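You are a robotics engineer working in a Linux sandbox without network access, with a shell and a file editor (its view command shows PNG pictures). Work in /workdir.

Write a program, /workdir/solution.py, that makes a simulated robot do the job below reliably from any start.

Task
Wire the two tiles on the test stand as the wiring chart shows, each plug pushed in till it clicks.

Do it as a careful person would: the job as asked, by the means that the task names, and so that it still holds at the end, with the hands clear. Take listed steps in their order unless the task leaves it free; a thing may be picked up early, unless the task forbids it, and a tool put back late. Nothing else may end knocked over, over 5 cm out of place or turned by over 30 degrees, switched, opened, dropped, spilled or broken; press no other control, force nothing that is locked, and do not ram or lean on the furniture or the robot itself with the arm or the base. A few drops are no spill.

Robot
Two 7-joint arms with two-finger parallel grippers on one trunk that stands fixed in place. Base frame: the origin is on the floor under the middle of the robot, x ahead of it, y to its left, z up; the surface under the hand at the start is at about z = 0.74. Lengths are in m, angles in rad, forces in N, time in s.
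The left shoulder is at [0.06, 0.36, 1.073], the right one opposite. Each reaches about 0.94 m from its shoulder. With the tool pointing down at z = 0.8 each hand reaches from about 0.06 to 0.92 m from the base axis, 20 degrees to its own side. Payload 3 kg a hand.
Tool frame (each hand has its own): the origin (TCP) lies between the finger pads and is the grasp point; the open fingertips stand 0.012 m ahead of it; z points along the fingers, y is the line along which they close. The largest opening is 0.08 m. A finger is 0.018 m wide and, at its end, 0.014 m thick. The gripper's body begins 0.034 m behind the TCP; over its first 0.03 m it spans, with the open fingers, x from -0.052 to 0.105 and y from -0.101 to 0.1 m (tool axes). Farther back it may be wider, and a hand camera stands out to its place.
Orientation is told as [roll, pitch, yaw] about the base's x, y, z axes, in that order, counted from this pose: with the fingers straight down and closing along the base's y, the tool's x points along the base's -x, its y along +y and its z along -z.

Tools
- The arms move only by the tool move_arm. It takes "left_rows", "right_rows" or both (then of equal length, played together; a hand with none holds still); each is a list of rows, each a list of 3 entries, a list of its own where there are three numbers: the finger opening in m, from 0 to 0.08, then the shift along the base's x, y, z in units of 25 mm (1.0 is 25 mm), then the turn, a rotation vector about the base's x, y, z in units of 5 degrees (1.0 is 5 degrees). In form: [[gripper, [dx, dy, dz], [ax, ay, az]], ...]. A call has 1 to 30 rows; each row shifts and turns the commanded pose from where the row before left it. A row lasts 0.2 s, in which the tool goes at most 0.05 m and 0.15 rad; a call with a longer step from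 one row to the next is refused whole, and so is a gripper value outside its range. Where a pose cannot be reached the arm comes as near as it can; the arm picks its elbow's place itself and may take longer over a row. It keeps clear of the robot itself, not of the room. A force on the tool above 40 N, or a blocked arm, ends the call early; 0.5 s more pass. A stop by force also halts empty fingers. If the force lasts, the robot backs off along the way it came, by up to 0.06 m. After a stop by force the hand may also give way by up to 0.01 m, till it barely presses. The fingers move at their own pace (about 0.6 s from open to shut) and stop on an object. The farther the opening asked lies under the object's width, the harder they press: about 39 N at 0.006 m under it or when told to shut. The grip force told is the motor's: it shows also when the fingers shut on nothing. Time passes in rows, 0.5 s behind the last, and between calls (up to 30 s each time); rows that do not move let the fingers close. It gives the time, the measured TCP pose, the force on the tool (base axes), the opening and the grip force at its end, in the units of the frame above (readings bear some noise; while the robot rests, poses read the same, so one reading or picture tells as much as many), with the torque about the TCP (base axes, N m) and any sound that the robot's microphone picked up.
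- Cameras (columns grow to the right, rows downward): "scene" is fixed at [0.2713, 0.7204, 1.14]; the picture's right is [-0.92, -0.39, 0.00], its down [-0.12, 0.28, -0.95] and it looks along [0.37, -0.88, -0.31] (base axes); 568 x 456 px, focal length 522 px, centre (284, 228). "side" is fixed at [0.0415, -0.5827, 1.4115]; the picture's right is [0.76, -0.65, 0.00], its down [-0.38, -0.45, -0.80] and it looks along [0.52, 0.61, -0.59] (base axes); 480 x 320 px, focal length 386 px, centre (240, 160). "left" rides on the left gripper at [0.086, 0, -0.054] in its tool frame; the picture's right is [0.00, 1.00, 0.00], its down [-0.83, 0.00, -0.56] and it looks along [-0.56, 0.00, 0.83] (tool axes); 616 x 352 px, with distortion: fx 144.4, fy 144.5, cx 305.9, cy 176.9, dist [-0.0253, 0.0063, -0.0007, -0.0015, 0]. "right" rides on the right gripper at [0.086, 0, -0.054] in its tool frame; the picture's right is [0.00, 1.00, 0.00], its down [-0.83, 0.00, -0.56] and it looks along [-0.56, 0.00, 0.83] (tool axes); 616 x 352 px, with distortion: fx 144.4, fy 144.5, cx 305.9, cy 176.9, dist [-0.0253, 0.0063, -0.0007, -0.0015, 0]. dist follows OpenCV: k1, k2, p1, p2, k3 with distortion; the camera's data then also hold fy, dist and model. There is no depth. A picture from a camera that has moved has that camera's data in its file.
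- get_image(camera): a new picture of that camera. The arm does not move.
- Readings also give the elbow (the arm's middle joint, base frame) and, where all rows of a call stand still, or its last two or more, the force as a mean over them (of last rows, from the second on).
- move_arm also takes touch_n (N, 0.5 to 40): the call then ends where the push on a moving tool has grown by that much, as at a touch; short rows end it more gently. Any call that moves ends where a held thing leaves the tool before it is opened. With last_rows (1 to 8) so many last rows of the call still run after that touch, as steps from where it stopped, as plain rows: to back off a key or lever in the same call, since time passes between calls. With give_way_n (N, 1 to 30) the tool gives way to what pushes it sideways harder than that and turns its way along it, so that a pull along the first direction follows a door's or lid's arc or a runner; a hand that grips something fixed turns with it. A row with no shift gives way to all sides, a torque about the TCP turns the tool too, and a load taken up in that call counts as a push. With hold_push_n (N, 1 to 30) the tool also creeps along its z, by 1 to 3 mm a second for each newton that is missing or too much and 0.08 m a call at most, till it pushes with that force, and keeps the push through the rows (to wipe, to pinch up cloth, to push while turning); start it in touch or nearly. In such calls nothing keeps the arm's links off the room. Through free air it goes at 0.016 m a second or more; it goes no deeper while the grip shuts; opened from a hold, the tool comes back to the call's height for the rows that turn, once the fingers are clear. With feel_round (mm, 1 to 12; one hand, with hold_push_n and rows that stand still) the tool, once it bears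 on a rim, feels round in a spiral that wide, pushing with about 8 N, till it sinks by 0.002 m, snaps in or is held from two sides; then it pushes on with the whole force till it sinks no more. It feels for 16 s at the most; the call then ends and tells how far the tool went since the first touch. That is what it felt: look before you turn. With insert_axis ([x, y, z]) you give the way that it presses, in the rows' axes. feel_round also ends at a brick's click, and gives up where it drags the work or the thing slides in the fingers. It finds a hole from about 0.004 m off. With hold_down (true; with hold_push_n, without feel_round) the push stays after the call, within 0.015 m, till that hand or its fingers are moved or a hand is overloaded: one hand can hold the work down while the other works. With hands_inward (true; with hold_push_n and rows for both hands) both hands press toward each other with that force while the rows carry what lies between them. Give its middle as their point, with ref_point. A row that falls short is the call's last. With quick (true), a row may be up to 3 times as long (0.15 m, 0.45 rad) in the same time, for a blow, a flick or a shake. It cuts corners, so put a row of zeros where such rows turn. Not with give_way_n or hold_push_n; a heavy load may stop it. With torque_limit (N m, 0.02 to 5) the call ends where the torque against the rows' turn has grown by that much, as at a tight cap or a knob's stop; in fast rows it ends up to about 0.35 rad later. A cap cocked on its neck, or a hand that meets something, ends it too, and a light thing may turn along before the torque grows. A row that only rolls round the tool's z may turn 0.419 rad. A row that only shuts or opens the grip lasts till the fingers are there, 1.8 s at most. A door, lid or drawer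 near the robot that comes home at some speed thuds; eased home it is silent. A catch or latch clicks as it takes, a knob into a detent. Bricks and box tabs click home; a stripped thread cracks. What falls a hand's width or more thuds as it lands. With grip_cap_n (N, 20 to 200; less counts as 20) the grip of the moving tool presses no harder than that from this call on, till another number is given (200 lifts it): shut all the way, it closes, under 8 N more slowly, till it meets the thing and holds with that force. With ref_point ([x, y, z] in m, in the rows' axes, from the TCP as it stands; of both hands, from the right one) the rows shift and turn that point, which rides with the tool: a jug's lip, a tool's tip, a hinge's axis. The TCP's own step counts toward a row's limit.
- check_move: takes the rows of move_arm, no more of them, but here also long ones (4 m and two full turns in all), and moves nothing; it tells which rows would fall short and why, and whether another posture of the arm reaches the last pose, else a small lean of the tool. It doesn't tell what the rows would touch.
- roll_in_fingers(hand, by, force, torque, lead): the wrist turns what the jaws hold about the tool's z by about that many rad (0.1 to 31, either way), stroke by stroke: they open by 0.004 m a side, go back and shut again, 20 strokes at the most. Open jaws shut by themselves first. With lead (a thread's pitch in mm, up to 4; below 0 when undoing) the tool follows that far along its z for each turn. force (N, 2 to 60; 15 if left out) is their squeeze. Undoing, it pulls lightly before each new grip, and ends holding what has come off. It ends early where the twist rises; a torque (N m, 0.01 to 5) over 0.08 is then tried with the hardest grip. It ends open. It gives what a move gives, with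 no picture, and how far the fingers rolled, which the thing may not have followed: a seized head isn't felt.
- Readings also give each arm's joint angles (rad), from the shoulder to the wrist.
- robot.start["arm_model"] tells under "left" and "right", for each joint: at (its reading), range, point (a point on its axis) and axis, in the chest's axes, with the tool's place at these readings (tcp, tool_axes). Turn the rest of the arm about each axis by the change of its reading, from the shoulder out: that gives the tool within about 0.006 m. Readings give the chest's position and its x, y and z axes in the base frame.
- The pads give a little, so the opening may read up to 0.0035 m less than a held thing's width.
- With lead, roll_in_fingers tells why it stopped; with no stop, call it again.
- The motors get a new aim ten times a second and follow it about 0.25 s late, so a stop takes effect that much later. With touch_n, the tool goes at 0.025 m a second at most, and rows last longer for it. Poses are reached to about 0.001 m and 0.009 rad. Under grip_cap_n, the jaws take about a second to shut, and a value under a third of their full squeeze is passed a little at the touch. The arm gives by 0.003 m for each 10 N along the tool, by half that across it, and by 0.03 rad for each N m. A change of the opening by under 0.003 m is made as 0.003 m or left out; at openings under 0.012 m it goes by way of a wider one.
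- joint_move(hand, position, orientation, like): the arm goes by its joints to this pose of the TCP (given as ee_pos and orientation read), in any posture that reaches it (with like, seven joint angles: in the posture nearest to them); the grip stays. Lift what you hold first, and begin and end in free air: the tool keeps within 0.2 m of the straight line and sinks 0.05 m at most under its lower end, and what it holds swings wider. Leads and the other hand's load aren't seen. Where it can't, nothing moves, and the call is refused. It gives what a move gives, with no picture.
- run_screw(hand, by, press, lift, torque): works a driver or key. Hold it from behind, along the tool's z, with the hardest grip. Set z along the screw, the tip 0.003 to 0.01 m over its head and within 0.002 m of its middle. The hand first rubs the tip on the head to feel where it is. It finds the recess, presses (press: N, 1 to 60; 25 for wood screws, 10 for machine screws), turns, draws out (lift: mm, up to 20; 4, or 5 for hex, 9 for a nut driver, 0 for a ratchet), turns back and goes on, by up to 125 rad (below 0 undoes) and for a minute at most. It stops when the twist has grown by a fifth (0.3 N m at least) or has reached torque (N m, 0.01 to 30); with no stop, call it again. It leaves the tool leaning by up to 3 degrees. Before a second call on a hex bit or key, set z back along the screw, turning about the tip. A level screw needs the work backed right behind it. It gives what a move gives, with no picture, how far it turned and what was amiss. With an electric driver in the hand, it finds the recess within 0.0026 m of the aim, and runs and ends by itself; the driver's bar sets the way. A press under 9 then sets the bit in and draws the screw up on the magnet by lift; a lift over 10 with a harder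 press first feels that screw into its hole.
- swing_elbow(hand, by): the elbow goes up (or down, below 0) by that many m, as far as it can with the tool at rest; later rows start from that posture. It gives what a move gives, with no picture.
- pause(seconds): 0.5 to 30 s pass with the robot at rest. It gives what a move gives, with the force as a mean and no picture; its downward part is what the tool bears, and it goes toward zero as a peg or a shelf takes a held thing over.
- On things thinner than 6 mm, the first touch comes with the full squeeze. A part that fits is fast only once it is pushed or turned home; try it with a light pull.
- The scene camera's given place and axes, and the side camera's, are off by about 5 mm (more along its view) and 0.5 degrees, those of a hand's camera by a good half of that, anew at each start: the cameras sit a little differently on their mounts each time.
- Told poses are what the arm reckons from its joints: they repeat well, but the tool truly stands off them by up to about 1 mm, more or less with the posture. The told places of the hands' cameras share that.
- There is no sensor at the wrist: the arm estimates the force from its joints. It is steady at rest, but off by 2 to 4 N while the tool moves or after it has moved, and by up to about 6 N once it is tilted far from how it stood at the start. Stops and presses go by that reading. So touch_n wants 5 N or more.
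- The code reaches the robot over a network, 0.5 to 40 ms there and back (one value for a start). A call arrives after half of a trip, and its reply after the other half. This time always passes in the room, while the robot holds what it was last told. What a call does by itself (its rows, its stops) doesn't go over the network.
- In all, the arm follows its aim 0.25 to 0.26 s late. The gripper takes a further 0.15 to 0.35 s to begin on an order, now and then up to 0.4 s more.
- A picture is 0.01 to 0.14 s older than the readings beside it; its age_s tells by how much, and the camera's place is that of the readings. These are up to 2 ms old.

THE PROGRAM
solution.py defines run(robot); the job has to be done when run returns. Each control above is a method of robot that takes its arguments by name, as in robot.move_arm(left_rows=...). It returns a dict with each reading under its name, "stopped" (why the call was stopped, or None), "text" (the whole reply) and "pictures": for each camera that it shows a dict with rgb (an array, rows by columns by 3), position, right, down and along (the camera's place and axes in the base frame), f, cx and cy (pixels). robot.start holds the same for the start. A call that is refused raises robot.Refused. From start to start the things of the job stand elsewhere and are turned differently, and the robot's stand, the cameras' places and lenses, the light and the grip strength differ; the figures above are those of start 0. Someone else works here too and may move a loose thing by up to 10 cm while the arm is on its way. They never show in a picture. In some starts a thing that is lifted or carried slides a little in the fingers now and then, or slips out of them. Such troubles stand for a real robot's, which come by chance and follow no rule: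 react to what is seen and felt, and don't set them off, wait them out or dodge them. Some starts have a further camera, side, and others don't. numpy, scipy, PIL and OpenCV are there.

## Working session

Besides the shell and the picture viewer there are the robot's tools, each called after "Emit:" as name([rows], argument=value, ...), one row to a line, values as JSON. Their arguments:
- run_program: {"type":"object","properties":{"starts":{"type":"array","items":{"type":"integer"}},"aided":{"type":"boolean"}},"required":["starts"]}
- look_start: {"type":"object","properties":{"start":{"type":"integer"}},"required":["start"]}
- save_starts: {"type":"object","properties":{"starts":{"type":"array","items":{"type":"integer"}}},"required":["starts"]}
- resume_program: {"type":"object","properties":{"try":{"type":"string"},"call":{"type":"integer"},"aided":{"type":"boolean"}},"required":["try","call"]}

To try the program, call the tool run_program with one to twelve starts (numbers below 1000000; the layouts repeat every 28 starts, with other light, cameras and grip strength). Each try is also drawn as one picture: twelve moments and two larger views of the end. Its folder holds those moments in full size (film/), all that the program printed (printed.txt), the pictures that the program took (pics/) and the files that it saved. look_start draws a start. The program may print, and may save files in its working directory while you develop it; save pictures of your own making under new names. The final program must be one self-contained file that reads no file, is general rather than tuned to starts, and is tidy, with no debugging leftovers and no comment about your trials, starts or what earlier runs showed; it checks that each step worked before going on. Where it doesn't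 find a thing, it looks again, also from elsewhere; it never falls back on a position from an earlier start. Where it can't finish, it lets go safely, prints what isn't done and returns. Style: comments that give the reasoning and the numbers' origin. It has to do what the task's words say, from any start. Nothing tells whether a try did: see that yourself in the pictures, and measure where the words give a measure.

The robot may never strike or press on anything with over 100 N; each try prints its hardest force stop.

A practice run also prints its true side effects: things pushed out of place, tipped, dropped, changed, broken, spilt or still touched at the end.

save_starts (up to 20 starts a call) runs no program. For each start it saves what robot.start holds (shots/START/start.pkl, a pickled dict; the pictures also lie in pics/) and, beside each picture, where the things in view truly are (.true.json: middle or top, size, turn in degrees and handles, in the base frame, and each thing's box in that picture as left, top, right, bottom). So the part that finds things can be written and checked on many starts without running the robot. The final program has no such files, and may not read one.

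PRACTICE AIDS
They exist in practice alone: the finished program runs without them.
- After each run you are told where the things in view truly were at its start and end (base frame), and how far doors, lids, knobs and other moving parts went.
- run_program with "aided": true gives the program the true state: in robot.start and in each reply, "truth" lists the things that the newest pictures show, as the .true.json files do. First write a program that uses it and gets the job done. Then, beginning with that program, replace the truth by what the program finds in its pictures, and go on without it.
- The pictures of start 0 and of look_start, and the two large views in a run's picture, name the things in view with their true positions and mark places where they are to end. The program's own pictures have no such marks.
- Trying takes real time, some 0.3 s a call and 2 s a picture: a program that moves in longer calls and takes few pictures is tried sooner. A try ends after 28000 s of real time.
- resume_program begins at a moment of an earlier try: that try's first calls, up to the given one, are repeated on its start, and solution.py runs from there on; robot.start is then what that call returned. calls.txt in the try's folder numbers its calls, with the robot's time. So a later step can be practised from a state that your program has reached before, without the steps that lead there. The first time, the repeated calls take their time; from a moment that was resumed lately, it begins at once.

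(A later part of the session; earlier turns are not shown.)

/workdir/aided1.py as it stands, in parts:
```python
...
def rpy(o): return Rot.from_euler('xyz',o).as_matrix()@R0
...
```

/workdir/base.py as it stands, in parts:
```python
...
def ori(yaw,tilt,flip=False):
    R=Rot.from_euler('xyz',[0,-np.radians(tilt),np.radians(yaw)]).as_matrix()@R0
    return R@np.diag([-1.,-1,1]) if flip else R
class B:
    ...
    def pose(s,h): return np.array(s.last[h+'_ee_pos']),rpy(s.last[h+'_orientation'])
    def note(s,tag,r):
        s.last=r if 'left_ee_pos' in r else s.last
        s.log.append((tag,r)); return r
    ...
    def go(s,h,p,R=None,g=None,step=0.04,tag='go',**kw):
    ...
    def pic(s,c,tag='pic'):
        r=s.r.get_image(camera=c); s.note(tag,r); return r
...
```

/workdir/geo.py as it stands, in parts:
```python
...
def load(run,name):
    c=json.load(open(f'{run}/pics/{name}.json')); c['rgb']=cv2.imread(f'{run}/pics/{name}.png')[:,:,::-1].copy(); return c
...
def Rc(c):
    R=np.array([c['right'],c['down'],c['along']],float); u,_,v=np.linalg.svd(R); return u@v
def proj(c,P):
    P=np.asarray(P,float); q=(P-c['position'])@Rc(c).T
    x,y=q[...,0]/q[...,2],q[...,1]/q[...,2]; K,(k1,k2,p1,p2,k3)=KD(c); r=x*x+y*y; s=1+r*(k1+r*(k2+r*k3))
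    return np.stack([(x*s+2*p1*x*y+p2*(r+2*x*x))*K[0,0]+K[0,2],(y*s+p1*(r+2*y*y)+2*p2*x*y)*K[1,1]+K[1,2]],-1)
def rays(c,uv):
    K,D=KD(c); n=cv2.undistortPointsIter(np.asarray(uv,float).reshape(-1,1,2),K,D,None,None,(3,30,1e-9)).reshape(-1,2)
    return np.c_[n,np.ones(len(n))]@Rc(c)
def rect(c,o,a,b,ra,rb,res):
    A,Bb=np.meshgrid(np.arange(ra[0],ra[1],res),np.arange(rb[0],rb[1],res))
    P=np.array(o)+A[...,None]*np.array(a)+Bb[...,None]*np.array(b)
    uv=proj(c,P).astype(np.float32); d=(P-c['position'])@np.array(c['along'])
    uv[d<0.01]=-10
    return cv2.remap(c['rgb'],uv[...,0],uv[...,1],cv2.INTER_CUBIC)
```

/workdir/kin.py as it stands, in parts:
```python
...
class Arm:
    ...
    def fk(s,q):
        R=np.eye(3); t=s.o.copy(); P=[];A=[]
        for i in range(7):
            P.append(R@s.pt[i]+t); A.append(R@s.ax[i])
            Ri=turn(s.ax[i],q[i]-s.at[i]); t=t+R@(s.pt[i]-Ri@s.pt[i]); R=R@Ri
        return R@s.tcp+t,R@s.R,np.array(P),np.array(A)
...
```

View /workdir/v/m.png

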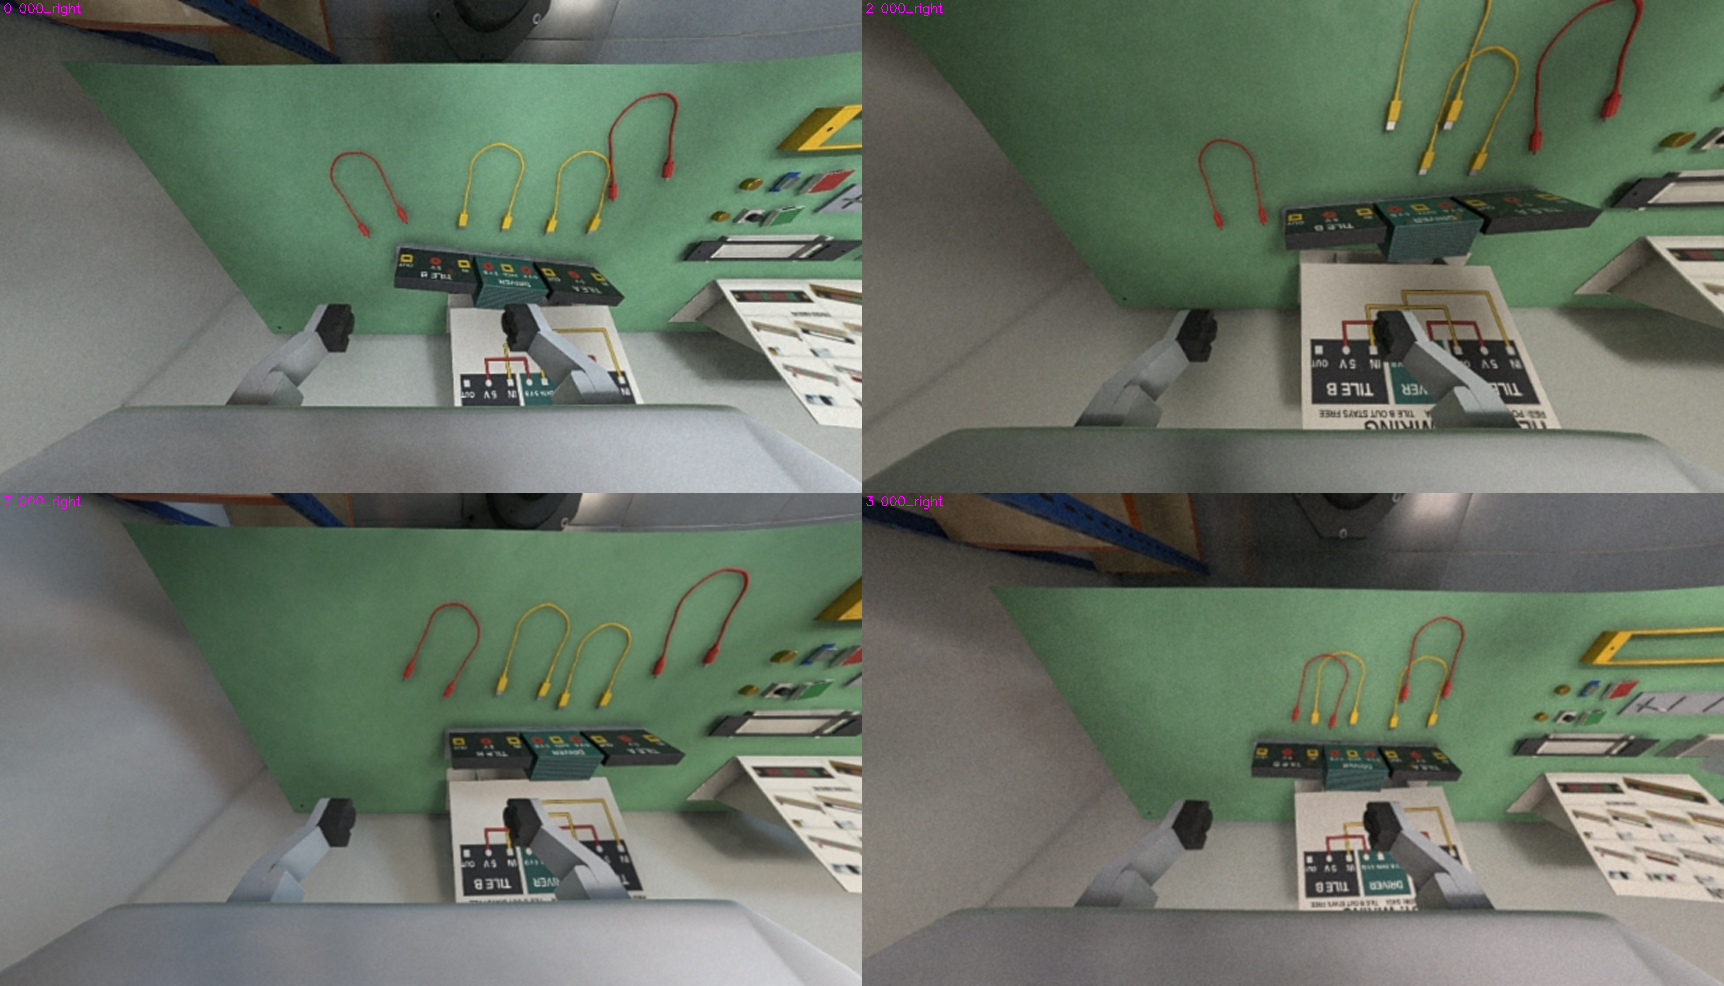

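```bash
cd /workdir; python3 - <<'E'
from geo import *
from kin import *
np.set_printoptions(precision=2,suppress=True,linewidth=200)
d=pickle.load(open('shots/0/start.pkl','rb'))
k=d['pictures']['right']; r=rays(k,[[239,43],[193,0],[232,43]])
for v in r: t=(0.246-k['position'][0])/v[0]; print('post',k['position']+t*v)
A={h:Arm(d,h) for h in('left','right')}
def sim(a,q,p1,R1,k=0.0,q0=None):
    q=np.array(q,float); p0,R0_,_,_=a.fk(q); w=Rot.from_matrix(R1@R0_.T).as_rotvec(); N=int(max(4,np.linalg.norm(p1-p0)/0.02,np.linalg.norm(w)/0.06))
    for i in range(1,N+1):
        p=p0+(p1-p0)*i/N; R=Rot.from_rotvec(w*i/N).as_matrix()@R0_
        for it in range(3):
            pp,RR,P,Ax=a.fk(q); e=np.r_[p-pp,Rot.from_matrix(R@RR.T).as_rotvec()]; J=np.vstack([np.cross(Ax,pp-P).T,Ax.T])
            Ji=J.T@np.linalg.inv(J@J.T+1e-5*np.eye(6)); q+=Ji@e
            if it==0 and k: q+=k*(np.eye(7)-Ji@J)@(q0-q)
    return q
for s in (0,3):
  L=pickle.load(open(f'runs/007_start{s}/log.pkl','rb')); last=d if s==0 else pickle.load(open('shots/3/start.pkl','rb'))
  c=0
  for t,r in L:
    if 'right_ee_pos' not in r: continue
    for h in A:
        q0,q1=np.array(last[h+'_joint angles']),np.array(r[h+'_joint angles'])
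        if np.abs(q1-q0).max()>0.5 and c<14:
            c+=1; p,R,_,_=A[h].fk(q1); print(h[0],r['time_s'],q0,'->',q1,' minnorm err',sim(A[h],q0,p,R)-q1)
    last=r
E
```

```text
post [ 0.25 -0.56  0.17]
post [ 0.25 -0.49  0.64]
post [ 0.25 -0.59  0.18]
r 3.8 [ 0.14 -0.32  0.15  2.37  0.05  1.09  0.26] -> [ 0.25  0.04  0.39  2.32 -0.19  0.65  0.77]  minnorm err [-0.  0.  0. -0. -0.  0.  0.]
r 5.8 [ 0.24  0.04  0.39  2.32 -0.19  0.65  0.77] -> [ 0.23  0.18  0.2   2.36 -0.77  0.35  1.24]  minnorm err [-0.  0.  0. -0. -0.  0.  0.]
r 9.4 [ 0.3   0.47  0.05  2.18 -1.03  0.24  1.44] -> [-0.02  0.42  0.33  2.28 -0.89  0.1   0.73]  minnorm err [-0.01  0.    0.01 -0.   -0.01  0.    0.01]
r 12.7 [-0.02  0.42  0.33  2.28 -0.89  0.1   0.73] -> [ 0.4   0.39  0.05  2.17 -0.81  0.53  1.79]  minnorm err [-0.02  0.    0.02 -0.   -0.01  0.    0.01]
r 19.8 [ 0.19  0.48 -0.02  2.21 -1.08  0.12  1.36] -> [-0.12  0.5   0.54  1.98 -0.36  0.75  0.75]  minnorm err [ 0.02 -0.01 -0.02  0.    0.02 -0.   -0.01]
r 23.6 [-0.12  0.5   0.54  1.99 -0.36  0.75  0.75] -> [ 1.35  0.71 -0.95  2.34 -0.35 -0.2   1.18]  minnorm err [-0.92 -0.29  0.89 -0.19 -1.39  0.5   0.98]
r 28.5 [ 1.5   0.49 -1.11  2.37 -0.39 -0.04  1.09] -> [ 2.25  0.73 -2.5   2.59  0.45  1.2  -0.56]  minnorm err [ 0.54 -0.14 -0.47  0.02 -0.34 -0.09  0.29]
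l 31.4 [ 0.01 -0.59 -0.16  2.61 -0.1   1.12 -0.08] -> [ 0.36  0.3   0.17  2.2  -0.66  0.33  0.98]  minnorm err [-0.01  0.    0.01 -0.   -0.    0.    0.  ]
l 38.0 [ 0.6   0.5  -0.05  2.01 -0.67  0.48  1.53] -> [ 0.06  0.55  0.41  2.11 -0.66  0.17  0.36]  minnorm err [-0.01  0.    0.01 -0.   -0.01  0.    0.01]
l 40.2 [ 0.06  0.55  0.4   2.11 -0.66  0.17  0.36] -> [ 0.56  0.73  0.04  1.77 -0.64  0.34  1.04]  minnorm err [-0.01  0.    0.01 -0.   -0.01  0.    0.01]
l 46.3 [ 0.3   0.61  0.03  2.03 -0.72  0.15  0.89] -> [ 0.16  0.63  0.4   1.73 -0.3   0.85  0.58]  minnorm err [-0.01  0.    0.01 -0.   -0.01  0.    0.01]
l 49.8 [ 0.16  0.63  0.4   1.73 -0.3   0.85  0.58] -> [ 0.99  0.65 -0.63  1.94 -1.54 -0.07  2.03]  minnorm err [-0.02 -0.01  0.02 -0.   -0.01  0.01  0.  ]
l 52.4 [ 0.99  0.65 -0.62  1.94 -1.53 -0.07  2.02] -> [ 0.83  0.39 -0.41  2.09 -1.15  0.09  1.5 ]  minnorm err [ 0.01  0.   -0.01  0.    0.01 -0.   -0.  ]
l 55.5 [ 0.83  0.39 -0.41  2.09 -1.15  0.09  1.5 ] -> [ 0.36 -0.66 -0.47  2.6  -0.31  1.16  0.1 ]  minnorm err [-0.01  0.    0.01  0.    0.01 -0.   -0.  ]
l 1.7 [ 0.12  0.02  0.05  2.12 -0.    1.    0.17] -> [-0.03 -0.58 -0.12  2.61 -0.07  1.11 -0.1 ]  minnorm err [ 0. -0. -0. -0. -0.  0.  0.]
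r 4.2 [ 0.18 -0.14  0.1   2.05  0.01  1.24  0.27] -> [ 0.32  0.04  0.31  2.32 -0.19  0.65  0.78]  minnorm err [ 0. -0. -0.  0.  0. -0. -0.]
r 10.9 [ 0.3   0.61 -0.01  1.98 -0.62  0.2   0.9 ] -> [-0.14  0.59  0.43  2.05 -0.57  0.19  0.21]  minnorm err [-0.  0.  0. -0. -0.  0.  0.]
r 14.2 [-0.14  0.59  0.43  2.05 -0.57  0.19  0.21] -> [ 0.48  0.54 -0.12  1.96 -0.58  0.47  1.42]  minnorm err [ 0.01  0.   -0.02  0.    0.01 -0.   -0.01]
r 21.0 [ 0.1   0.65  0.06  1.96 -0.61  0.17  0.74] -> [ 0.02  0.67  0.36  1.65 -0.29  0.88  0.52]  minnorm err [-0.01  0.    0.01 -0.   -0.01  0.    0.  ]
r 23.9 [ 0.02  0.67  0.36  1.65 -0.29  0.88  0.52] -> [ 0.82  0.7  -0.66  1.94 -1.22 -0.14  1.7 ]  minnorm err [ 0.02  0.   -0.01  0.01  0.06 -0.01 -0.05]
r 28.6 [ 0.56  0.43 -0.33  2.04 -1.09  0.07  1.38] -> [ 0.09 -0.6  -0.23  2.61 -0.14  1.12 -0.04]  minnorm err [-0.02  0.    0.02  0.    0.01 -0.   -0.01]
l 31.7 [-0.03 -0.58 -0.12  2.61 -0.07  1.11 -0.1 ] -> [ 0.38  0.47  0.15  1.92 -0.59  0.47  0.98]  minnorm err [-0.01  0.    0.01 -0.   -0.01  0.    0.  ]
l 38.7 [ 0.59  0.68 -0.05  1.69 -0.55  0.64  1.48] -> [ 0.13  0.69  0.37  1.83 -0.58  0.3   0.35]  minnorm err [-0.01  0.    0.01 -0.   -0.01  0.    0.01]
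l 41.1 [ 0.13  0.69  0.37  1.83 -0.58  0.3   0.35] -> [ 0.53  0.94  0.07  1.39 -0.53  0.53  0.96]  minnorm err [-0.    0.    0.01 -0.   -0.01  0.    0.  ]
l 47.6 [ 0.3   0.74  0.05  1.78 -0.6   0.29  0.87] -> [ 0.25  0.83  0.32  1.35 -0.28  1.    0.61]  minnorm err [-0.01  0.    0.01 -0.   -0.01  0.    0.  ]
l 50.2 [ 0.25  0.83  0.32  1.36 -0.28  1.    0.61] -> [ 0.75  0.72 -0.35  1.77 -1.05  0.12  1.55]  minnorm err [ 0.02  0.   -0.03  0.01  0.03 -0.01 -0.02]
l 55.1 [ 0.67  0.54 -0.23  1.84 -0.93  0.24  1.34] -> [ 0.15 -0.61 -0.29  2.61 -0.17  1.12 -0.01]  minnorm err [ 0.02 -0.   -0.02 -0.   -0.01  0.    0.01]
l 58.1 [ 0.15 -0.61 -0.29  2.61 -0.17  1.12 -0.01] -> [ 0.51  0.52 -0.18  1.98 -0.29  0.31  0.71]  minnorm err [-0.02 -0.    0.02 -0.   -0.03  0.    0.02]
```

```bash
cd /workdir; cat base.py > solution.py; cat >> solution.py <<'E'
def hd(y): y=np.radians(y); return np.array([np.cos(y),np.sin(y),0])
def run(robot):
    b=B(robot); T=23; h='right'
    b.show=lambda *a:None
    def still(h,k=2): return b.note('still',robot.move_arm(**{h+'_rows':[[b.g[h],[0,0,0],[0,0,0]]]*k}))
    b.go('left',[0.42,0.42,1.08],ori(0,0))
    def look():
        b.go(h,b.pose(h)[0]*[1,1,0]+[-0.02,0,0.9]); b.go(h,[0.52,-0.05,0.98],ori(0,10)); tr=b.pic(h,'survey')['truth']
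        st=[t for t in tr if 'stand' in t['name']][0]; print('stand',st['centre'],st['yaw'])
        sy=st['yaw']+90; n=hd(sy); return tr,sy,n,hd(sy-90),np.array(st['centre'])-n*0.0395
    def push(n,face,step,N,fmax,dmin):
        out=[];f0=np.array(b.last[h+'_force']); snap=0
        for i in range(N):
            rr=b.note('push',robot.move_arm(right_rows=[[b.g[h],(n*step/0.025).tolist(),[0,0,0]]]))
            f=np.array(rr['right_force'])-f0; d=(face-b.pose(h)[0])@n
            out.append('%.1f:%.0f%s'%(d*1e3,-f@n,'*'+str(rr['heard']) if 'heard' in rr else ''))
            snap+=('heard' in rr) or snap>0
            if -f@n>fmax or rr['stopped'] or d<dmin or snap>2: break
        print(' '.join(out))
    for name,u in(('data',0),('power',0.0445)):
        tr,sy,n,r,face=look()
        t=min([t for t in tr if t['name']==name+' plug'],key=lambda t:abs(t['centre'][1]-face[1]+(0.1 if name=='data' else 0.2)))
        y=t['yaw']+90; p=np.array(t['centre'])+[0,0,0.0085]-hd(y)*0.003; tgt=face+r*u+[0,0,0.0085]
        b.go(h,p+[0,0,0.13],ori(y,T),g=0.028); b.go(h,p+[0,0,0.03]); b.go(h,p,ori(y,T),step=0.01)
        b.g[h]=0; rr=still(h,1); print(name,rr['right_width'],rr['right_gripper_force'])
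        b.go(h,p+[0,0,0.085],step=0.02); b.go(h,tgt-n*0.045+[0,0,0.03],ori(sy,T),step=0.02); b.go(h,tgt-n*0.034,ori(sy,T),step=0.02)
        push(n,face,0.002,20,35,0.012)
        b.g[h]=0.026; still(h,1); b.go(h,b.pose(h)[0]+[0,0,0.05]-n*0.02)
    tr,sy,n,r,face=look()
    tgt=face+r*0.19+[0,0,0.0085]
    b.go(h,tgt-n*0.05+[0,0,0.06],ori(sy,T+7),g=0); b.go(h,tgt-n*0.017,step=0.02)
    push(n,face,0.002,20,35,0.005)
    look()
E
```

```text
(no output)
```

Emit:
run_program(starts=[0,2,5,8,9,14], aided=true)

```text
start 0: the program ran to its end; ended at 65 s after 67 calls; force stops 1, the hardest at 40 N; side effects: none; picture: runs/008_start0/film.png
truly, at the start (base frame, m): power lead middle [0.429, 0.149, 0.743]; power plug middle [0.491, 0.235, 0.747], turned -63.0 degrees; power plug middle [0.535, 0.149, 0.747], turned -63.0 degrees; data lead middle [0.515, 0.081, 0.743]; data plug middle [0.609, 0.141, 0.747], turned -88.0 degrees; data plug middle [0.612, 0.045, 0.747], turned -88.0 degrees; data lead middle [0.504, -0.097, 0.743]; data plug middle [0.604, -0.056, 0.747], turned -94.0 degrees; data plug middle [0.597, -0.152, 0.747], turned -94.0 degrees; power lead middle [0.516, -0.362, 0.743]; power plug middle [0.585, -0.282, 0.747], turned -68.0 degrees; power plug middle [0.621, -0.371, 0.747], turned -68.0 degrees; tile test stand middle [0.731, -0.058, 0.801], turned -97.0 degrees; thumb nut middle [0.52, 0.418, 0.747], turned -90.0 degrees; thumb nut middle [0.59, 0.418, 0.747], turned -90.0 degrees
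truly, at the end (base frame, m): power lead middle [0.429, 0.149, 0.743]; power plug middle [0.491, 0.235, 0.747], turned -63.0 degrees; power plug middle [0.535, 0.149, 0.747], turned -63.0 degrees; data lead middle [0.515, 0.081, 0.743]; data plug middle [0.609, 0.141, 0.747], turned -88.0 degrees; data plug middle [0.612, 0.045, 0.747], turned -88.0 degrees; data lead middle [0.561, -0.026, 0.787]; data plug middle [0.61, -0.046, 0.748], turned -137.0 degrees; data plug middle [0.684, -0.054, 0.802], turned -95.0 degrees; power lead middle [0.58, -0.175, 0.76]; power plug middle [0.678, -0.098, 0.801], turned -95.0 degrees; power plug middle [0.615, -0.322, 0.747], turned -154.0 degrees; tile test stand middle [0.739, -0.059, 0.801], turned -95.0 degrees; thumb nut middle [0.52, 0.418, 0.747], turned -90.0 degrees; controller card middle [0.518, 0.48, 0.747], turned -90.0 degrees; sign surround middle [0.43, 0.585, 0.752], turned -90.0 degrees
stand [0.731, -0.058, 0.801] -97.0
data 0.0151 39.0
31.5:1 30.1:1 28.9:4 27.8:7 25.5:7 25.0:10 24.1:15 23.6:18 22.9:21 18.8:16*snap 18.5:24 18.5:27
stand [0.731, -0.058, 0.801] -97.0
power 0.0125 39.1
32.1:0 30.1:1 28.7:2 27.5:6 26.5:8 25.4:10 24.7:16 23.8:19 20.0:15*snap 20.0:18 19.9:25
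stand [0.731, -0.058, 0.801] -97.0
18.1:6 18.1:11 18.0:16 18.0:21 14.8:20 13.6:20 11.4:20 9.8:20 7.3:20 5.8:19 3.3:20
stand [0.739, -0.059, 0.801] -95.0

start 2: the program ran to its end; ended at 54 s after 55 calls; force stops 5, the hardest at 47 N; side effects: none; picture: runs/008_start2/film.png
truly, at the start (base frame, m): power lead middle [0.432, 0.231, 0.743]; power plug middle [0.49, 0.32, 0.747], turned -60.0 degrees; power plug middle [0.538, 0.237, 0.747], turned -60.0 degrees; data lead middle [0.474, 0.104, 0.743]; data plug middle [0.571, 0.15, 0.747], turned -91.0 degrees; data plug middle [0.57, 0.054, 0.747], turned -91.0 degrees; data lead middle [0.4, 0.02, 0.744]; data plug middle [0.496, 0.07, 0.747], turned -89.0 degrees; data plug middle [0.497, -0.026, 0.747], turned -89.0 degrees; power lead middle [0.592, -0.31, 0.743]; power plug middle [0.68, -0.252, 0.747], turned -83.0 degrees; power plug middle [0.691, -0.347, 0.747], turned -83.0 degrees; tile test stand middle [0.68, 0.042, 0.801], turned -85.0 degrees; wiring chart middle [0.87, 0.039, 0.898], turned -91.0 degrees
truly, at the end (base frame, m): power lead middle [0.432, 0.231, 0.743]; power plug middle [0.49, 0.32, 0.747], turned -60.0 degrees; power plug middle [0.538, 0.237, 0.747], turned -60.0 degrees; data lead middle [0.474, 0.104, 0.743]; data plug middle [0.571, 0.15, 0.747], turned -91.0 degrees; data plug middle [0.57, 0.054, 0.747], turned -91.0 degrees; data lead middle [0.5, -0.001, 0.766]; data plug middle [0.5, 0.072, 0.749], turned -60.0 degrees; data plug middle [0.63, 0.038, 0.802], turned -83.0 degrees; power lead middle [0.592, -0.31, 0.743]; power plug middle [0.68, -0.252, 0.747], turned -83.0 degrees; power plug middle [0.691, -0.347, 0.747],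 turned -83.0 degrees; tile test stand middle [0.685, 0.044, 0.801], turned -84.0 degrees; thumb nut middle [0.47, 0.468, 0.747], turned -90.0 degrees; controller card middle [0.468, 0.53, 0.747], turned -90.0 degrees; thumb nut middle [0.54, 0.468, 0.747], turned -90.0 degrees
stand [0.68, 0.042, 0.801] -85.0
data 0.0152 40.8
31.8:0 30.5:1 29.3:4 28.6:8 25.9:7 25.5:12 24.5:15 23.5:17 20.7:14*snap 19.6:17 19.6:24
stand [0.68, 0.042, 0.801] -85.0
power 0.0 29.9
-1.9:2
stand [0.678, 0.043, 0.801] -85.0
17.6:7 17.5:10 17.3:16 16.1:21 14.3:22 12.6:21 11.4:21 9.3:20 6.3:18 4.6:18
stand [0.685, 0.044, 0.801] -84.0

start 5: the program ran to its end; ended at 67 s after 65 calls; force stops 1, the hardest at 40 N; side effects: none; picture: runs/008_start5/film.png
truly, at the start (base frame, m): power lead middle [0.614, 0.253, 0.743]; power plug middle [0.712, 0.293, 0.747], turned -95.0 degrees; power plug middle [0.704, 0.197, 0.747], turned -95.0 degrees; data lead middle [0.497, 0.021, 0.743]; data plug middle [0.599, 0.056, 0.747], turned -97.0 degrees; data plug middle [0.587, -0.039, 0.747], turned -97.0 degrees; data lead middle [0.527, -0.16, 0.743]; data plug middle [0.604, -0.086, 0.747], turned -72.0 degrees; data plug middle [0.633, -0.177, 0.747], turned -72.0 degrees; power lead middle [0.461, -0.295, 0.743]; power plug middle [0.562, -0.264, 0.747], turned -100.0 degrees; power plug middle [0.545, -0.359, 0.747], turned -100.0 degrees; tile test stand middle [0.756, -0.078, 0.801], turned -91.0 degrees; thumb nut middle [0.59, 0.368, 0.747], turned -90.0 degrees; thumb nut middle [0.52, 0.368, 0.747], turned -90.0 degrees
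truly, at the end (base frame, m): power lead middle [0.614, 0.253, 0.743]; power plug middle [0.712, 0.293, 0.747], turned -95.0 degrees; power plug middle [0.704, 0.197, 0.747], turned -95.0 degrees; data lead middle [0.497, 0.021, 0.743]; data plug middle [0.599, 0.056, 0.747], turned -97.0 degrees; data plug middle [0.587, -0.039, 0.747], turned -97.0 degrees; data lead middle [0.57, -0.087, 0.791]; data plug middle [0.605, -0.069, 0.748], turned -87.0 degrees; data plug middle [0.708, -0.079, 0.802], turned -89.0 degrees; power lead middle [0.582, -0.198, 0.762]; power plug middle [0.707, -0.124, 0.802], turned -89.0 degrees; power plug middle [0.554, -0.353, 0.747], turned -176.0 degrees; tile test stand middle [0.763, -0.079, 0.801], turned -89.0 degrees; controller card middle [0.518, 0.43, 0.747], turned -90.0 degrees; sign surround middle [0.43, 0.535, 0.752], turned -90.0 degrees; thumb nut middle [0.52, 0.368, 0.747], turned -90.0 degrees
stand [0.756, -0.078, 0.801] -91.0
data 0.0152 37.2
31.6:-1 30.0:1 29.1:5 28.0:8 26.1:6 25.4:9 24.0:14 24.0:18 22.1:17 19.5:15*snap 19.4:23 19.4:27
stand [0.756, -0.078, 0.801] -91.0
power 0.0126 36.8
31.2:2 29.6:2 28.5:5 27.5:7 26.5:10 25.7:15 24.4:18 22.1:19*snap 20.8:18 20.6:24
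stand [0.756, -0.078, 0.801] -91.0
18.0:4 18.0:11 18.0:16 17.9:21 15.6:21 13.0:18 11.7:21 9.9:19 7.4:18 4.7:19
stand [0.763, -0.079, 0.801] -89.0

start 8: the program ran to its end; ended at 71 s after 69 calls; force stops 2, the hardest at 40 N; side effects: none; picture: runs/008_start8/film.png
truly, at the start (base frame, m): power lead middle [0.426, 0.211, 0.743]; power plug middle [0.526, 0.247, 0.747], turned -97.0 degrees; power plug middle [0.515, 0.152, 0.747], turned -96.0 degrees; data lead middle [0.563, 0.066, 0.743]; data plug middle [0.657, 0.117, 0.747], turned -88.0 degrees; data plug middle [0.66, 0.021, 0.747], turned -88.0 degrees; data lead middle [0.539, -0.078, 0.743]; data plug middle [0.647, -0.08, 0.747], turned -118.0 degrees; data plug middle [0.603, -0.165, 0.747], turned -117.0 degrees; power lead middle [0.479, -0.265, 0.743]; power plug middle [0.573, -0.217, 0.747], turned -90.0 degrees; power plug middle [0.573, -0.313, 0.747], turned -90.0 degrees; tile test stand middle [0.75, -0.071, 0.801], turned -91.0 degrees; thumb nut middle [0.59, 0.418, 0.747], turned -90.0 degrees; thumb nut middle [0.52, 0.418, 0.747], turned -90.0 degrees
truly, at the end (base frame, m): power lead middle [0.426, 0.211, 0.743]; power plug middle [0.526, 0.247, 0.747], turned -97.0 degrees; power plug middle [0.515, 0.152, 0.747], turned -96.0 degrees; data lead middle [0.563, 0.066, 0.743]; data plug middle [0.657, 0.117, 0.747], turned -88.0 degrees; data plug middle [0.66, 0.021, 0.747], turned -88.0 degrees; data lead middle [0.591, -0.054, 0.766]; data plug middle [0.648, -0.078, 0.747], turned -138.0 degrees; data plug middle [0.703, -0.072, 0.802], turned -89.0 degrees; power lead middle [0.584, -0.114, 0.781]; power plug middle [0.586, -0.201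, 0.747], turned 12.0 degrees; power plug middle [0.702, -0.116, 0.802], turned -89.0 degrees; tile test stand middle [0.758, -0.071, 0.801], turned -89.0 degrees; thumb nut middle [0.52, 0.418, 0.747], turned -90.0 degrees; controller card middle [0.518, 0.48, 0.747], turned -90.0 degrees; sign surround middle [0.43, 0.585, 0.752], turned -90.0 degrees
stand [0.75, -0.071, 0.801] -91.0
data 0.0152 42.2
32.3:1 30.2:-1 28.9:2 28.0:6 25.9:5 25.0:10 24.5:15 23.7:18 23.4:22 22.4:27 19.8:23 18.3:27*snap 18.2:33 18.2:7
stand [0.75, -0.071, 0.801] -91.0
power 0.0125 42.1
31.8:1 29.8:-1 29.2:4 27.8:7 27.1:10 26.3:14 25.7:19 23.4:18 21.3:18*snap 21.3:21 21.4:28
stand [0.75, -0.071, 0.801] -91.0
18.0:6 18.0:10 17.9:16 16.6:18 14.8:19 13.3:20 11.1:20 9.3:20 7.5:20 5.6:22 2.7:19
stand [0.758, -0.071, 0.801] -89.0

start 9: the program ran to its end; ended at 65 s after 65 calls; force stops 0; side effects: none; picture: runs/008_start9/film.png
truly, at the start (base frame, m): power lead middle [0.522, 0.281, 0.743]; power plug middle [0.628, 0.28, 0.747], turned -118.0 degrees; power plug middle [0.584, 0.195, 0.747], turned -117.0 degrees; data lead middle [0.574, 0.082, 0.743]; data plug middle [0.661, 0.145, 0.747], turned -81.0 degrees; data plug middle [0.676, 0.05, 0.747], turned -81.0 degrees; data lead middle [0.545, -0.126, 0.743]; data plug middle [0.619, -0.048, 0.747], turned -70.0 degrees; data plug middle [0.652, -0.138, 0.747], turned -70.0 degrees; power lead middle [0.519, -0.233, 0.743]; power plug middle [0.621, -0.206, 0.747], turned -102.0 degrees; power plug middle [0.601, -0.3, 0.747], turned -102.0 degrees; tile test stand middle [0.794, -0.005, 0.801], turned -85.0 degrees
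truly, at the end (base frame, m): power lead middle [0.522, 0.281, 0.743]; power plug middle [0.628, 0.28, 0.747], turned -118.0 degrees; power plug middle [0.584, 0.195, 0.747], turned -117.0 degrees; data lead middle [0.574, 0.082, 0.743]; data plug middle [0.661, 0.145, 0.747], turned -81.0 degrees; data plug middle [0.676, 0.05, 0.747], turned -81.0 degrees; data lead middle [0.635, 0.027, 0.793]; data plug middle [0.631, -0.024, 0.748], turned -136.0 degrees; data plug middle [0.747, -0.011, 0.802], turned -83.0 degrees; power lead middle [0.629, -0.138, 0.763]; power plug middle [0.75, -0.055, 0.802], turned -83.0 degrees; power plug middle [0.61, -0.294, 0.747], turned -172.0 degrees; tile test stand middle [0.802, -0.005, 0.801], turned -83.0 degrees; thumb nut middle [0.57, 0.468, 0.747], turned -90.0 degrees; controller card middle [0.568, 0.53, 0.747], turned -90.0 degrees; sign surround middle [0.48, 0.635, 0.752], turned -90.0 degrees
stand [0.794, -0.005, 0.801] -85.0
data 0.0152 39.4
32.7:2 30.2:0 28.6:3 27.6:6 25.3:4 24.3:11 23.4:14 22.5:17 22.5:23 19.5:16*snap 18.2:20 18.2:26
stand [0.794, -0.005, 0.801] -85.0
power 0.0125 39.1
31.7:0 29.8:0 28.4:4 27.3:6 25.6:7 25.4:11 24.5:15 23.7:19 20.0:13*snap 20.0:21 19.9:25
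stand [0.794, -0.005, 0.801] -85.0
17.8:6 17.7:11 17.7:16 14.4:13 13.3:15 11.0:15 8.9:12 7.3:13 4.5:12
stand [0.802, -0.005, 0.801] -83.0

start 14: the program ran to its end; ended at 70 s after 70 calls; force stops 1, the hardest at 40 N; side effects: none; picture: runs/008_start14/film.png
truly, at the start (base frame, m): power lead middle [0.48, 0.23, 0.743]; power plug middle [0.558, 0.302, 0.747], turned -74.0 degrees; power plug middle [0.585, 0.21, 0.747], turned -74.0 degrees; data lead middle [0.49, 0.109, 0.743]; data plug middle [0.594, 0.138, 0.747], turned -101.0 degrees; data plug middle [0.576, 0.043, 0.747], turned -101.0 degrees; data lead middle [0.511, -0.083, 0.743]; data plug middle [0.604, -0.03, 0.747], turned -87.0 degrees; data plug middle [0.61, -0.126, 0.747], turned -87.0 degrees; power lead middle [0.558, -0.353, 0.743]; power plug middle [0.611, -0.261, 0.747], turned -57.0 degrees; power plug middle [0.664, -0.341, 0.747], turned -57.0 degrees; tile test stand middle [0.71, 0.069, 0.801], turned -89.0 degrees; wiring chart middle [0.879, 0.02, 0.898], turned -90.0 degrees; thumb nut middle [0.54, 0.468, 0.747], turned -90.0 degrees
truly, at the end (base frame, m): power lead middle [0.48, 0.23, 0.743]; power plug middle [0.558, 0.302, 0.747], turned -74.0 degrees; power plug middle [0.585, 0.21, 0.747], turned -74.0 degrees; data lead middle [0.49, 0.109, 0.743]; data plug middle [0.594, 0.138, 0.747], turned -101.0 degrees; data plug middle [0.576, 0.043, 0.747], turned -101.0 degrees; data lead middle [0.556, -0.002, 0.761]; data plug middle [0.662, 0.066, 0.802], turned -87.0 degrees; data plug middle [0.616, -0.121, 0.747], turned -128.0 degrees; power lead middle [0.573, -0.068, 0.76]; power plug middle [0.663, 0.022, 0.801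], turned -87.0 degrees; power plug middle [0.621, -0.213, 0.747], turned -150.0 degrees; tile test stand middle [0.717, 0.069, 0.801], turned -87.0 degrees; thumb nut middle [0.47, 0.468, 0.747], turned -90.0 degrees; controller card middle [0.468, 0.53, 0.747], turned -90.0 degrees; thumb nut middle [0.54, 0.468, 0.747], turned -90.0 degrees
stand [0.71, 0.069, 0.801] -89.0
data 0.0151 43.3
31.4:0 29.6:1 28.3:4 27.7:6 26.8:9 24.8:9 24.8:15 24.0:19 23.2:22 22.9:26 22.1:30 17.8:25*snap 17.7:30 17.6:33
stand [0.71, 0.069, 0.801] -89.0
power 0.0125 43.2
31.8:-0 30.4:0 28.5:3 27.6:4 26.8:7 25.8:11 25.3:14 24.7:19 24.3:23 21.9:23 20.4:22*snap 20.3:29 20.3:33
stand [0.71, 0.069, 0.801] -89.0
15.8:3 16.0:9 15.9:13 15.9:20 13.4:19 12.1:20 9.8:20 7.4:20 6.2:20 3.4:19
stand [0.717, 0.069, 0.801] -87.0
```

```bash
cd /workdir; cat > cal1.py <<'E'
from geo import *
from scipy.optimize import least_squares
np.set_printoptions(precision=2,suppress=True,linewidth=200)
U=np.array([-0.222,-0.16,-0.098,-0.0445,0,0.0445,0.098,0.16,0.222])
def hd(y): return np.array([np.cos(y),np.sin(y),0])
def colours(rgb):
    f=rgb.astype(np.float32)+4; r,g,b=f[...,0],f[...,1],f[...,2]
    a,c=np.log(r/g),np.log(np.minimum(r,g)/b)
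    red=np.clip((a-0.25)/0.45,0,1); yel=np.clip((c-0.3)/0.45,0,1)*np.clip((0.65-a)/0.2,0,1)
    return yel,red
res=0.0005
g=(np.arange(64)-31.5)*res; X,Y=np.meshgrid(g,g)
TY=((abs(X)<0.012)&(abs(Y)<0.012)&~((abs(X)<0.0065)&(abs(Y)<0.0045))).astype(np.float32); TR=((np.hypot(X,Y)<0.012)&(np.hypot(X,Y)>0.003)).astype(np.float32)
TY=cv2.GaussianBlur(TY,(0,0),1.5);TR=cv2.GaussianBlur(TR,(0,0),1.5)
def measure(c,face,yaw):
    r=hd(yaw-np.pi/2); out=[]
    for i,u in enumerate(U):
        o=face+r*u; m=24; e=(31.5+m)*res
        uv=proj(c,o)
        if not(15<uv[0]<600 and 15<uv[1]<285) or (o-c['position'])@c['along']<0.02: continue
        im=rect(c,o,r,[0,0,-1],(-e,e+res/2),(-e,e+res/2),res); k=colours(im)[i%2]
        s=cv2.matchTemplate(k,(TY,TR)[i%2],cv2.TM_CCOEFF_NORMED); y,x=np.unravel_index(s.argmax(),s.shape)
        if s[y,x]<0.85 or min(x,y)<1 or max(x,y)>2*m-1: continue
        dx=0.5*(s[y,x-1]-s[y,x+1])/(s[y,x-1]-2*s[y,x]+s[y,x+1]); dy=0.5*(s[y-1,x]-s[y+1,x])/(s[y-1,x]-2*s[y,x]+s[y+1,x])
        out.append((i,proj(c,o+r*(x+dx-m)*res+np.array([0,0,-1])*(y+dy-m)*res),s[y,x]))
    return out
a=np.radians(34.2); N=np.array([[0,1,0],[-np.cos(a),0,-np.sin(a)],[-np.sin(a),0,np.cos(a)]]); M=np.array([0.086,0,-0.054])
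if __name__=='__main__':
  for s in (0,2,3):
    L=pickle.load(open(f'runs/007_start{s}/log.pkl','rb'))
    st=[t for t in [r for t,r in L if t=='survey'][0]['truth'] if 'stand' in t['name']][0]
    yaw=np.radians(st['yaw']+90); face=np.array(st['centre'])-hd(yaw)*0.042
    for h in('right','left'):
        V=[]
        for t,r in L:
            if 'left_ee_pos' in r: last=r
            if t=='early' and h in r['pictures']: early=measure(r['pictures'][h],face,yaw)
            if t=='cal' and h in r['pictures']:
                c=r['pictures'][h]; V.append((c,np.array(last[h+'_ee_pos']),rpy(last[h+'_orientation']),measure(c,face,yaw)))
        print(s,h,[len(v[3]) for v in V],'early-late',[ (a[1]-b[1]) for a,b in zip(early,V[4][3])][:3])
        for mode in('cam','tcp'):
            def f(x,det=False):
                R=[];dR=Rot.from_rotvec(x[3:6]*1e-3).as_matrix(); Us=U+np.r_[-x[13],-x[12],-x[11],-x[10],0,x[10],x[11],x[12],0]*1e-3*0
                for c,p,Rt,obs in V:
                    if mode=='cam': Rt=(N.T@Rc(c)).T; p=c['position']-Rt@M
                    A=dR@N@Rt.T; cc=dict(c,position=p+Rt@(M+x[:3]*1e-3),right=A[0],down=A[1],along=A[2])
                    P=face+x[6:9]*1e-3+hd(yaw+x[9]*1e-3-np.pi/2)*(U+np.r_[-x[13],-x[12],-x[11],-x[10],0,x[10],x[11],x[12],x[13]]*1e-3)[:,None]
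                    R.append(np.array([proj(cc,P[i])-uv for i,uv,_ in obs]).reshape(-1,2))
                if det: return R
                return np.r_[np.concatenate(R).ravel()/0.3,x[:3]/3,x[3:6]/6,x[10:]/1]
            o=least_squares(f,np.zeros(14)); R=f(o.x,True); sd=np.sqrt(np.diag(np.linalg.inv(o.jac.T@o.jac)))
            print('  ',mode,o.x,'rms',np.array([np.sqrt((r**2).mean()) if len(r) else 0 for r in R]))
        print('   sd ',sd)
E
python3 cal1.py
```

```text
0 right [4, 4, 4, 6, 4, 4, 6] early-late [array([-1.04, -0.83]), array([-0.67, -0.84]), array([-0.32, -0.65])]
   cam [ 1.41  1.55 -3.72  5.    2.26 -2.11 -0.05  1.07  3.62 -8.43 -0.51  0.34 -0.04 -0.26] rms [0.15 0.22 0.2  0.27 0.44 0.18 0.24]
   tcp [ 1.29  1.22 -4.44  2.32  2.09 -1.04 -0.72  0.29  2.12 -7.01 -0.45  0.42  0.09 -0.16] rms [0.16 0.21 0.17 0.36 0.46 0.17 0.26]
   sd  [0.43 0.46 0.49 2.02 1.23 0.84 0.22 0.42 0.49 1.63 0.12 0.26 0.21 0.31]
0 left [4, 4, 4, 4, 3, 5, 5] early-late [array([ 1.29, -0.26]), array([ 1.25, -0.29]), array([ 1.2 , -0.25])]
   cam [  0.14  -0.05   0.54   3.31   1.13  -0.63  -2.56  -0.64   1.59 -10.45  -0.31   0.19   0.43   0.54] rms [0.19 0.21 0.18 0.22 0.38 0.19 0.19]
   tcp [  0.42   0.62   0.5    2.84   2.98   0.18  -1.21  -0.03   1.58 -10.1   -0.23   0.42   0.5    0.49] rms [0.16 0.14 0.19 0.3  0.34 0.24 0.15]
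   sd  [0.43 0.53 0.48 2.05 1.39 0.96 0.25 0.47 0.47 1.8  0.12 0.36 0.24 0.38]
2 right [3, 4, 5, 5, 4, 4, 4] early-late [array([1.39, 0.32]), array([1.09, 0.18]), array([0.94, 0.2 ])]
   cam [-0.93 -1.81  2.7   4.78  4.88  1.58  0.29 -0.37  3.95  4.05 -0.47  0.01 -0.2  -0.44] rms [0.13 0.26 0.19 0.3  0.38 0.12 0.16]
   tcp [-0.73 -1.32  2.96  3.87  5.79  1.76 -0.42 -0.65  1.75  3.19 -0.5   0.04 -0.25 -0.22] rms [0.28 0.22 0.21 0.3  0.34 0.14 0.16]
   sd  [0.4  0.45 0.49 1.76 1.24 0.92 0.25 0.41 0.5  1.7  0.11 0.23 0.21 0.34]
2 left [3, 3, 3, 5, 4, 3, 5] early-late [array([ 0.28, -0.33]), array([-0.03, -0.68]), array([ 0.  , -0.72])]
   cam [-0.36 -2.15  0.37  4.15  0.89  5.84 -1.63  1.68  0.82  4.88 -0.61  0.   -0.4   0.  ] rms [0.33 0.1  0.48 0.24 0.44 0.14 0.3 ]
   tcp [-0.6  -2.52 -0.71  3.58  0.1   7.38 -0.32  1.48  1.81  6.52 -0.62  0.   -0.42  0.  ] rms [0.29 0.11 0.47 0.23 0.45 0.15 0.36]
   sd  [0.46 0.57 0.51 2.37 1.34 0.98 0.24 0.53 0.52 1.88 0.11 1.   0.22 1.  ]
3 right [3, 4, 5, 5, 4, 4, 5] early-late [array([-0.87, -0.23]), array([-0.69, -0.25]), array([-0.48, -0.19])]
   cam [ 0.81  1.94 -1.32 -3.36  2.43  4.34 -0.41  1.34  2.98 -5.23 -0.48 -0.06 -0.16 -0.46] rms [0.22 0.35 0.24 0.33 0.39 0.14 0.2 ]
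   tcp [ 0.68  1.74 -1.28 -3.41  1.62  4.33 -0.56  0.58  2.1  -5.4  -0.48  0.06 -0.26 -0.89] rms [0.22 0.34 0.17 0.22 0.42 0.14 0.26]
   sd  [0.42 0.49 0.51 1.87 1.31 0.97 0.24 0.46 0.52 1.76 0.11 0.27 0.21 0.36]
3 left [3, 4, 3, 5, 4, 4, 5] early-late [array([ 0.3 , -0.07]), array([ 0.34, -0.09]), array([ 0.4 , -0.09])]
   cam [-2.57  1.13  2.45  4.44  2.58  2.91 -1.65  0.27  1.52 -5.03 -0.62  0.   -0.36  0.  ] rms [0.21 0.28 0.24 0.16 0.39 0.13 0.08]
   tcp [-2.08  1.36  2.71  3.73  2.7   3.16 -0.55  0.53  1.29 -4.39 -0.56  0.   -0.23  0.  ] rms [0.1  0.16 0.1  0.16 0.34 0.18 0.11]
   sd  [0.42 0.51 0.48 2.1  1.25 0.94 0.24 0.48 0.49 1.7  0.1  1.   0.21 1.  ]
```

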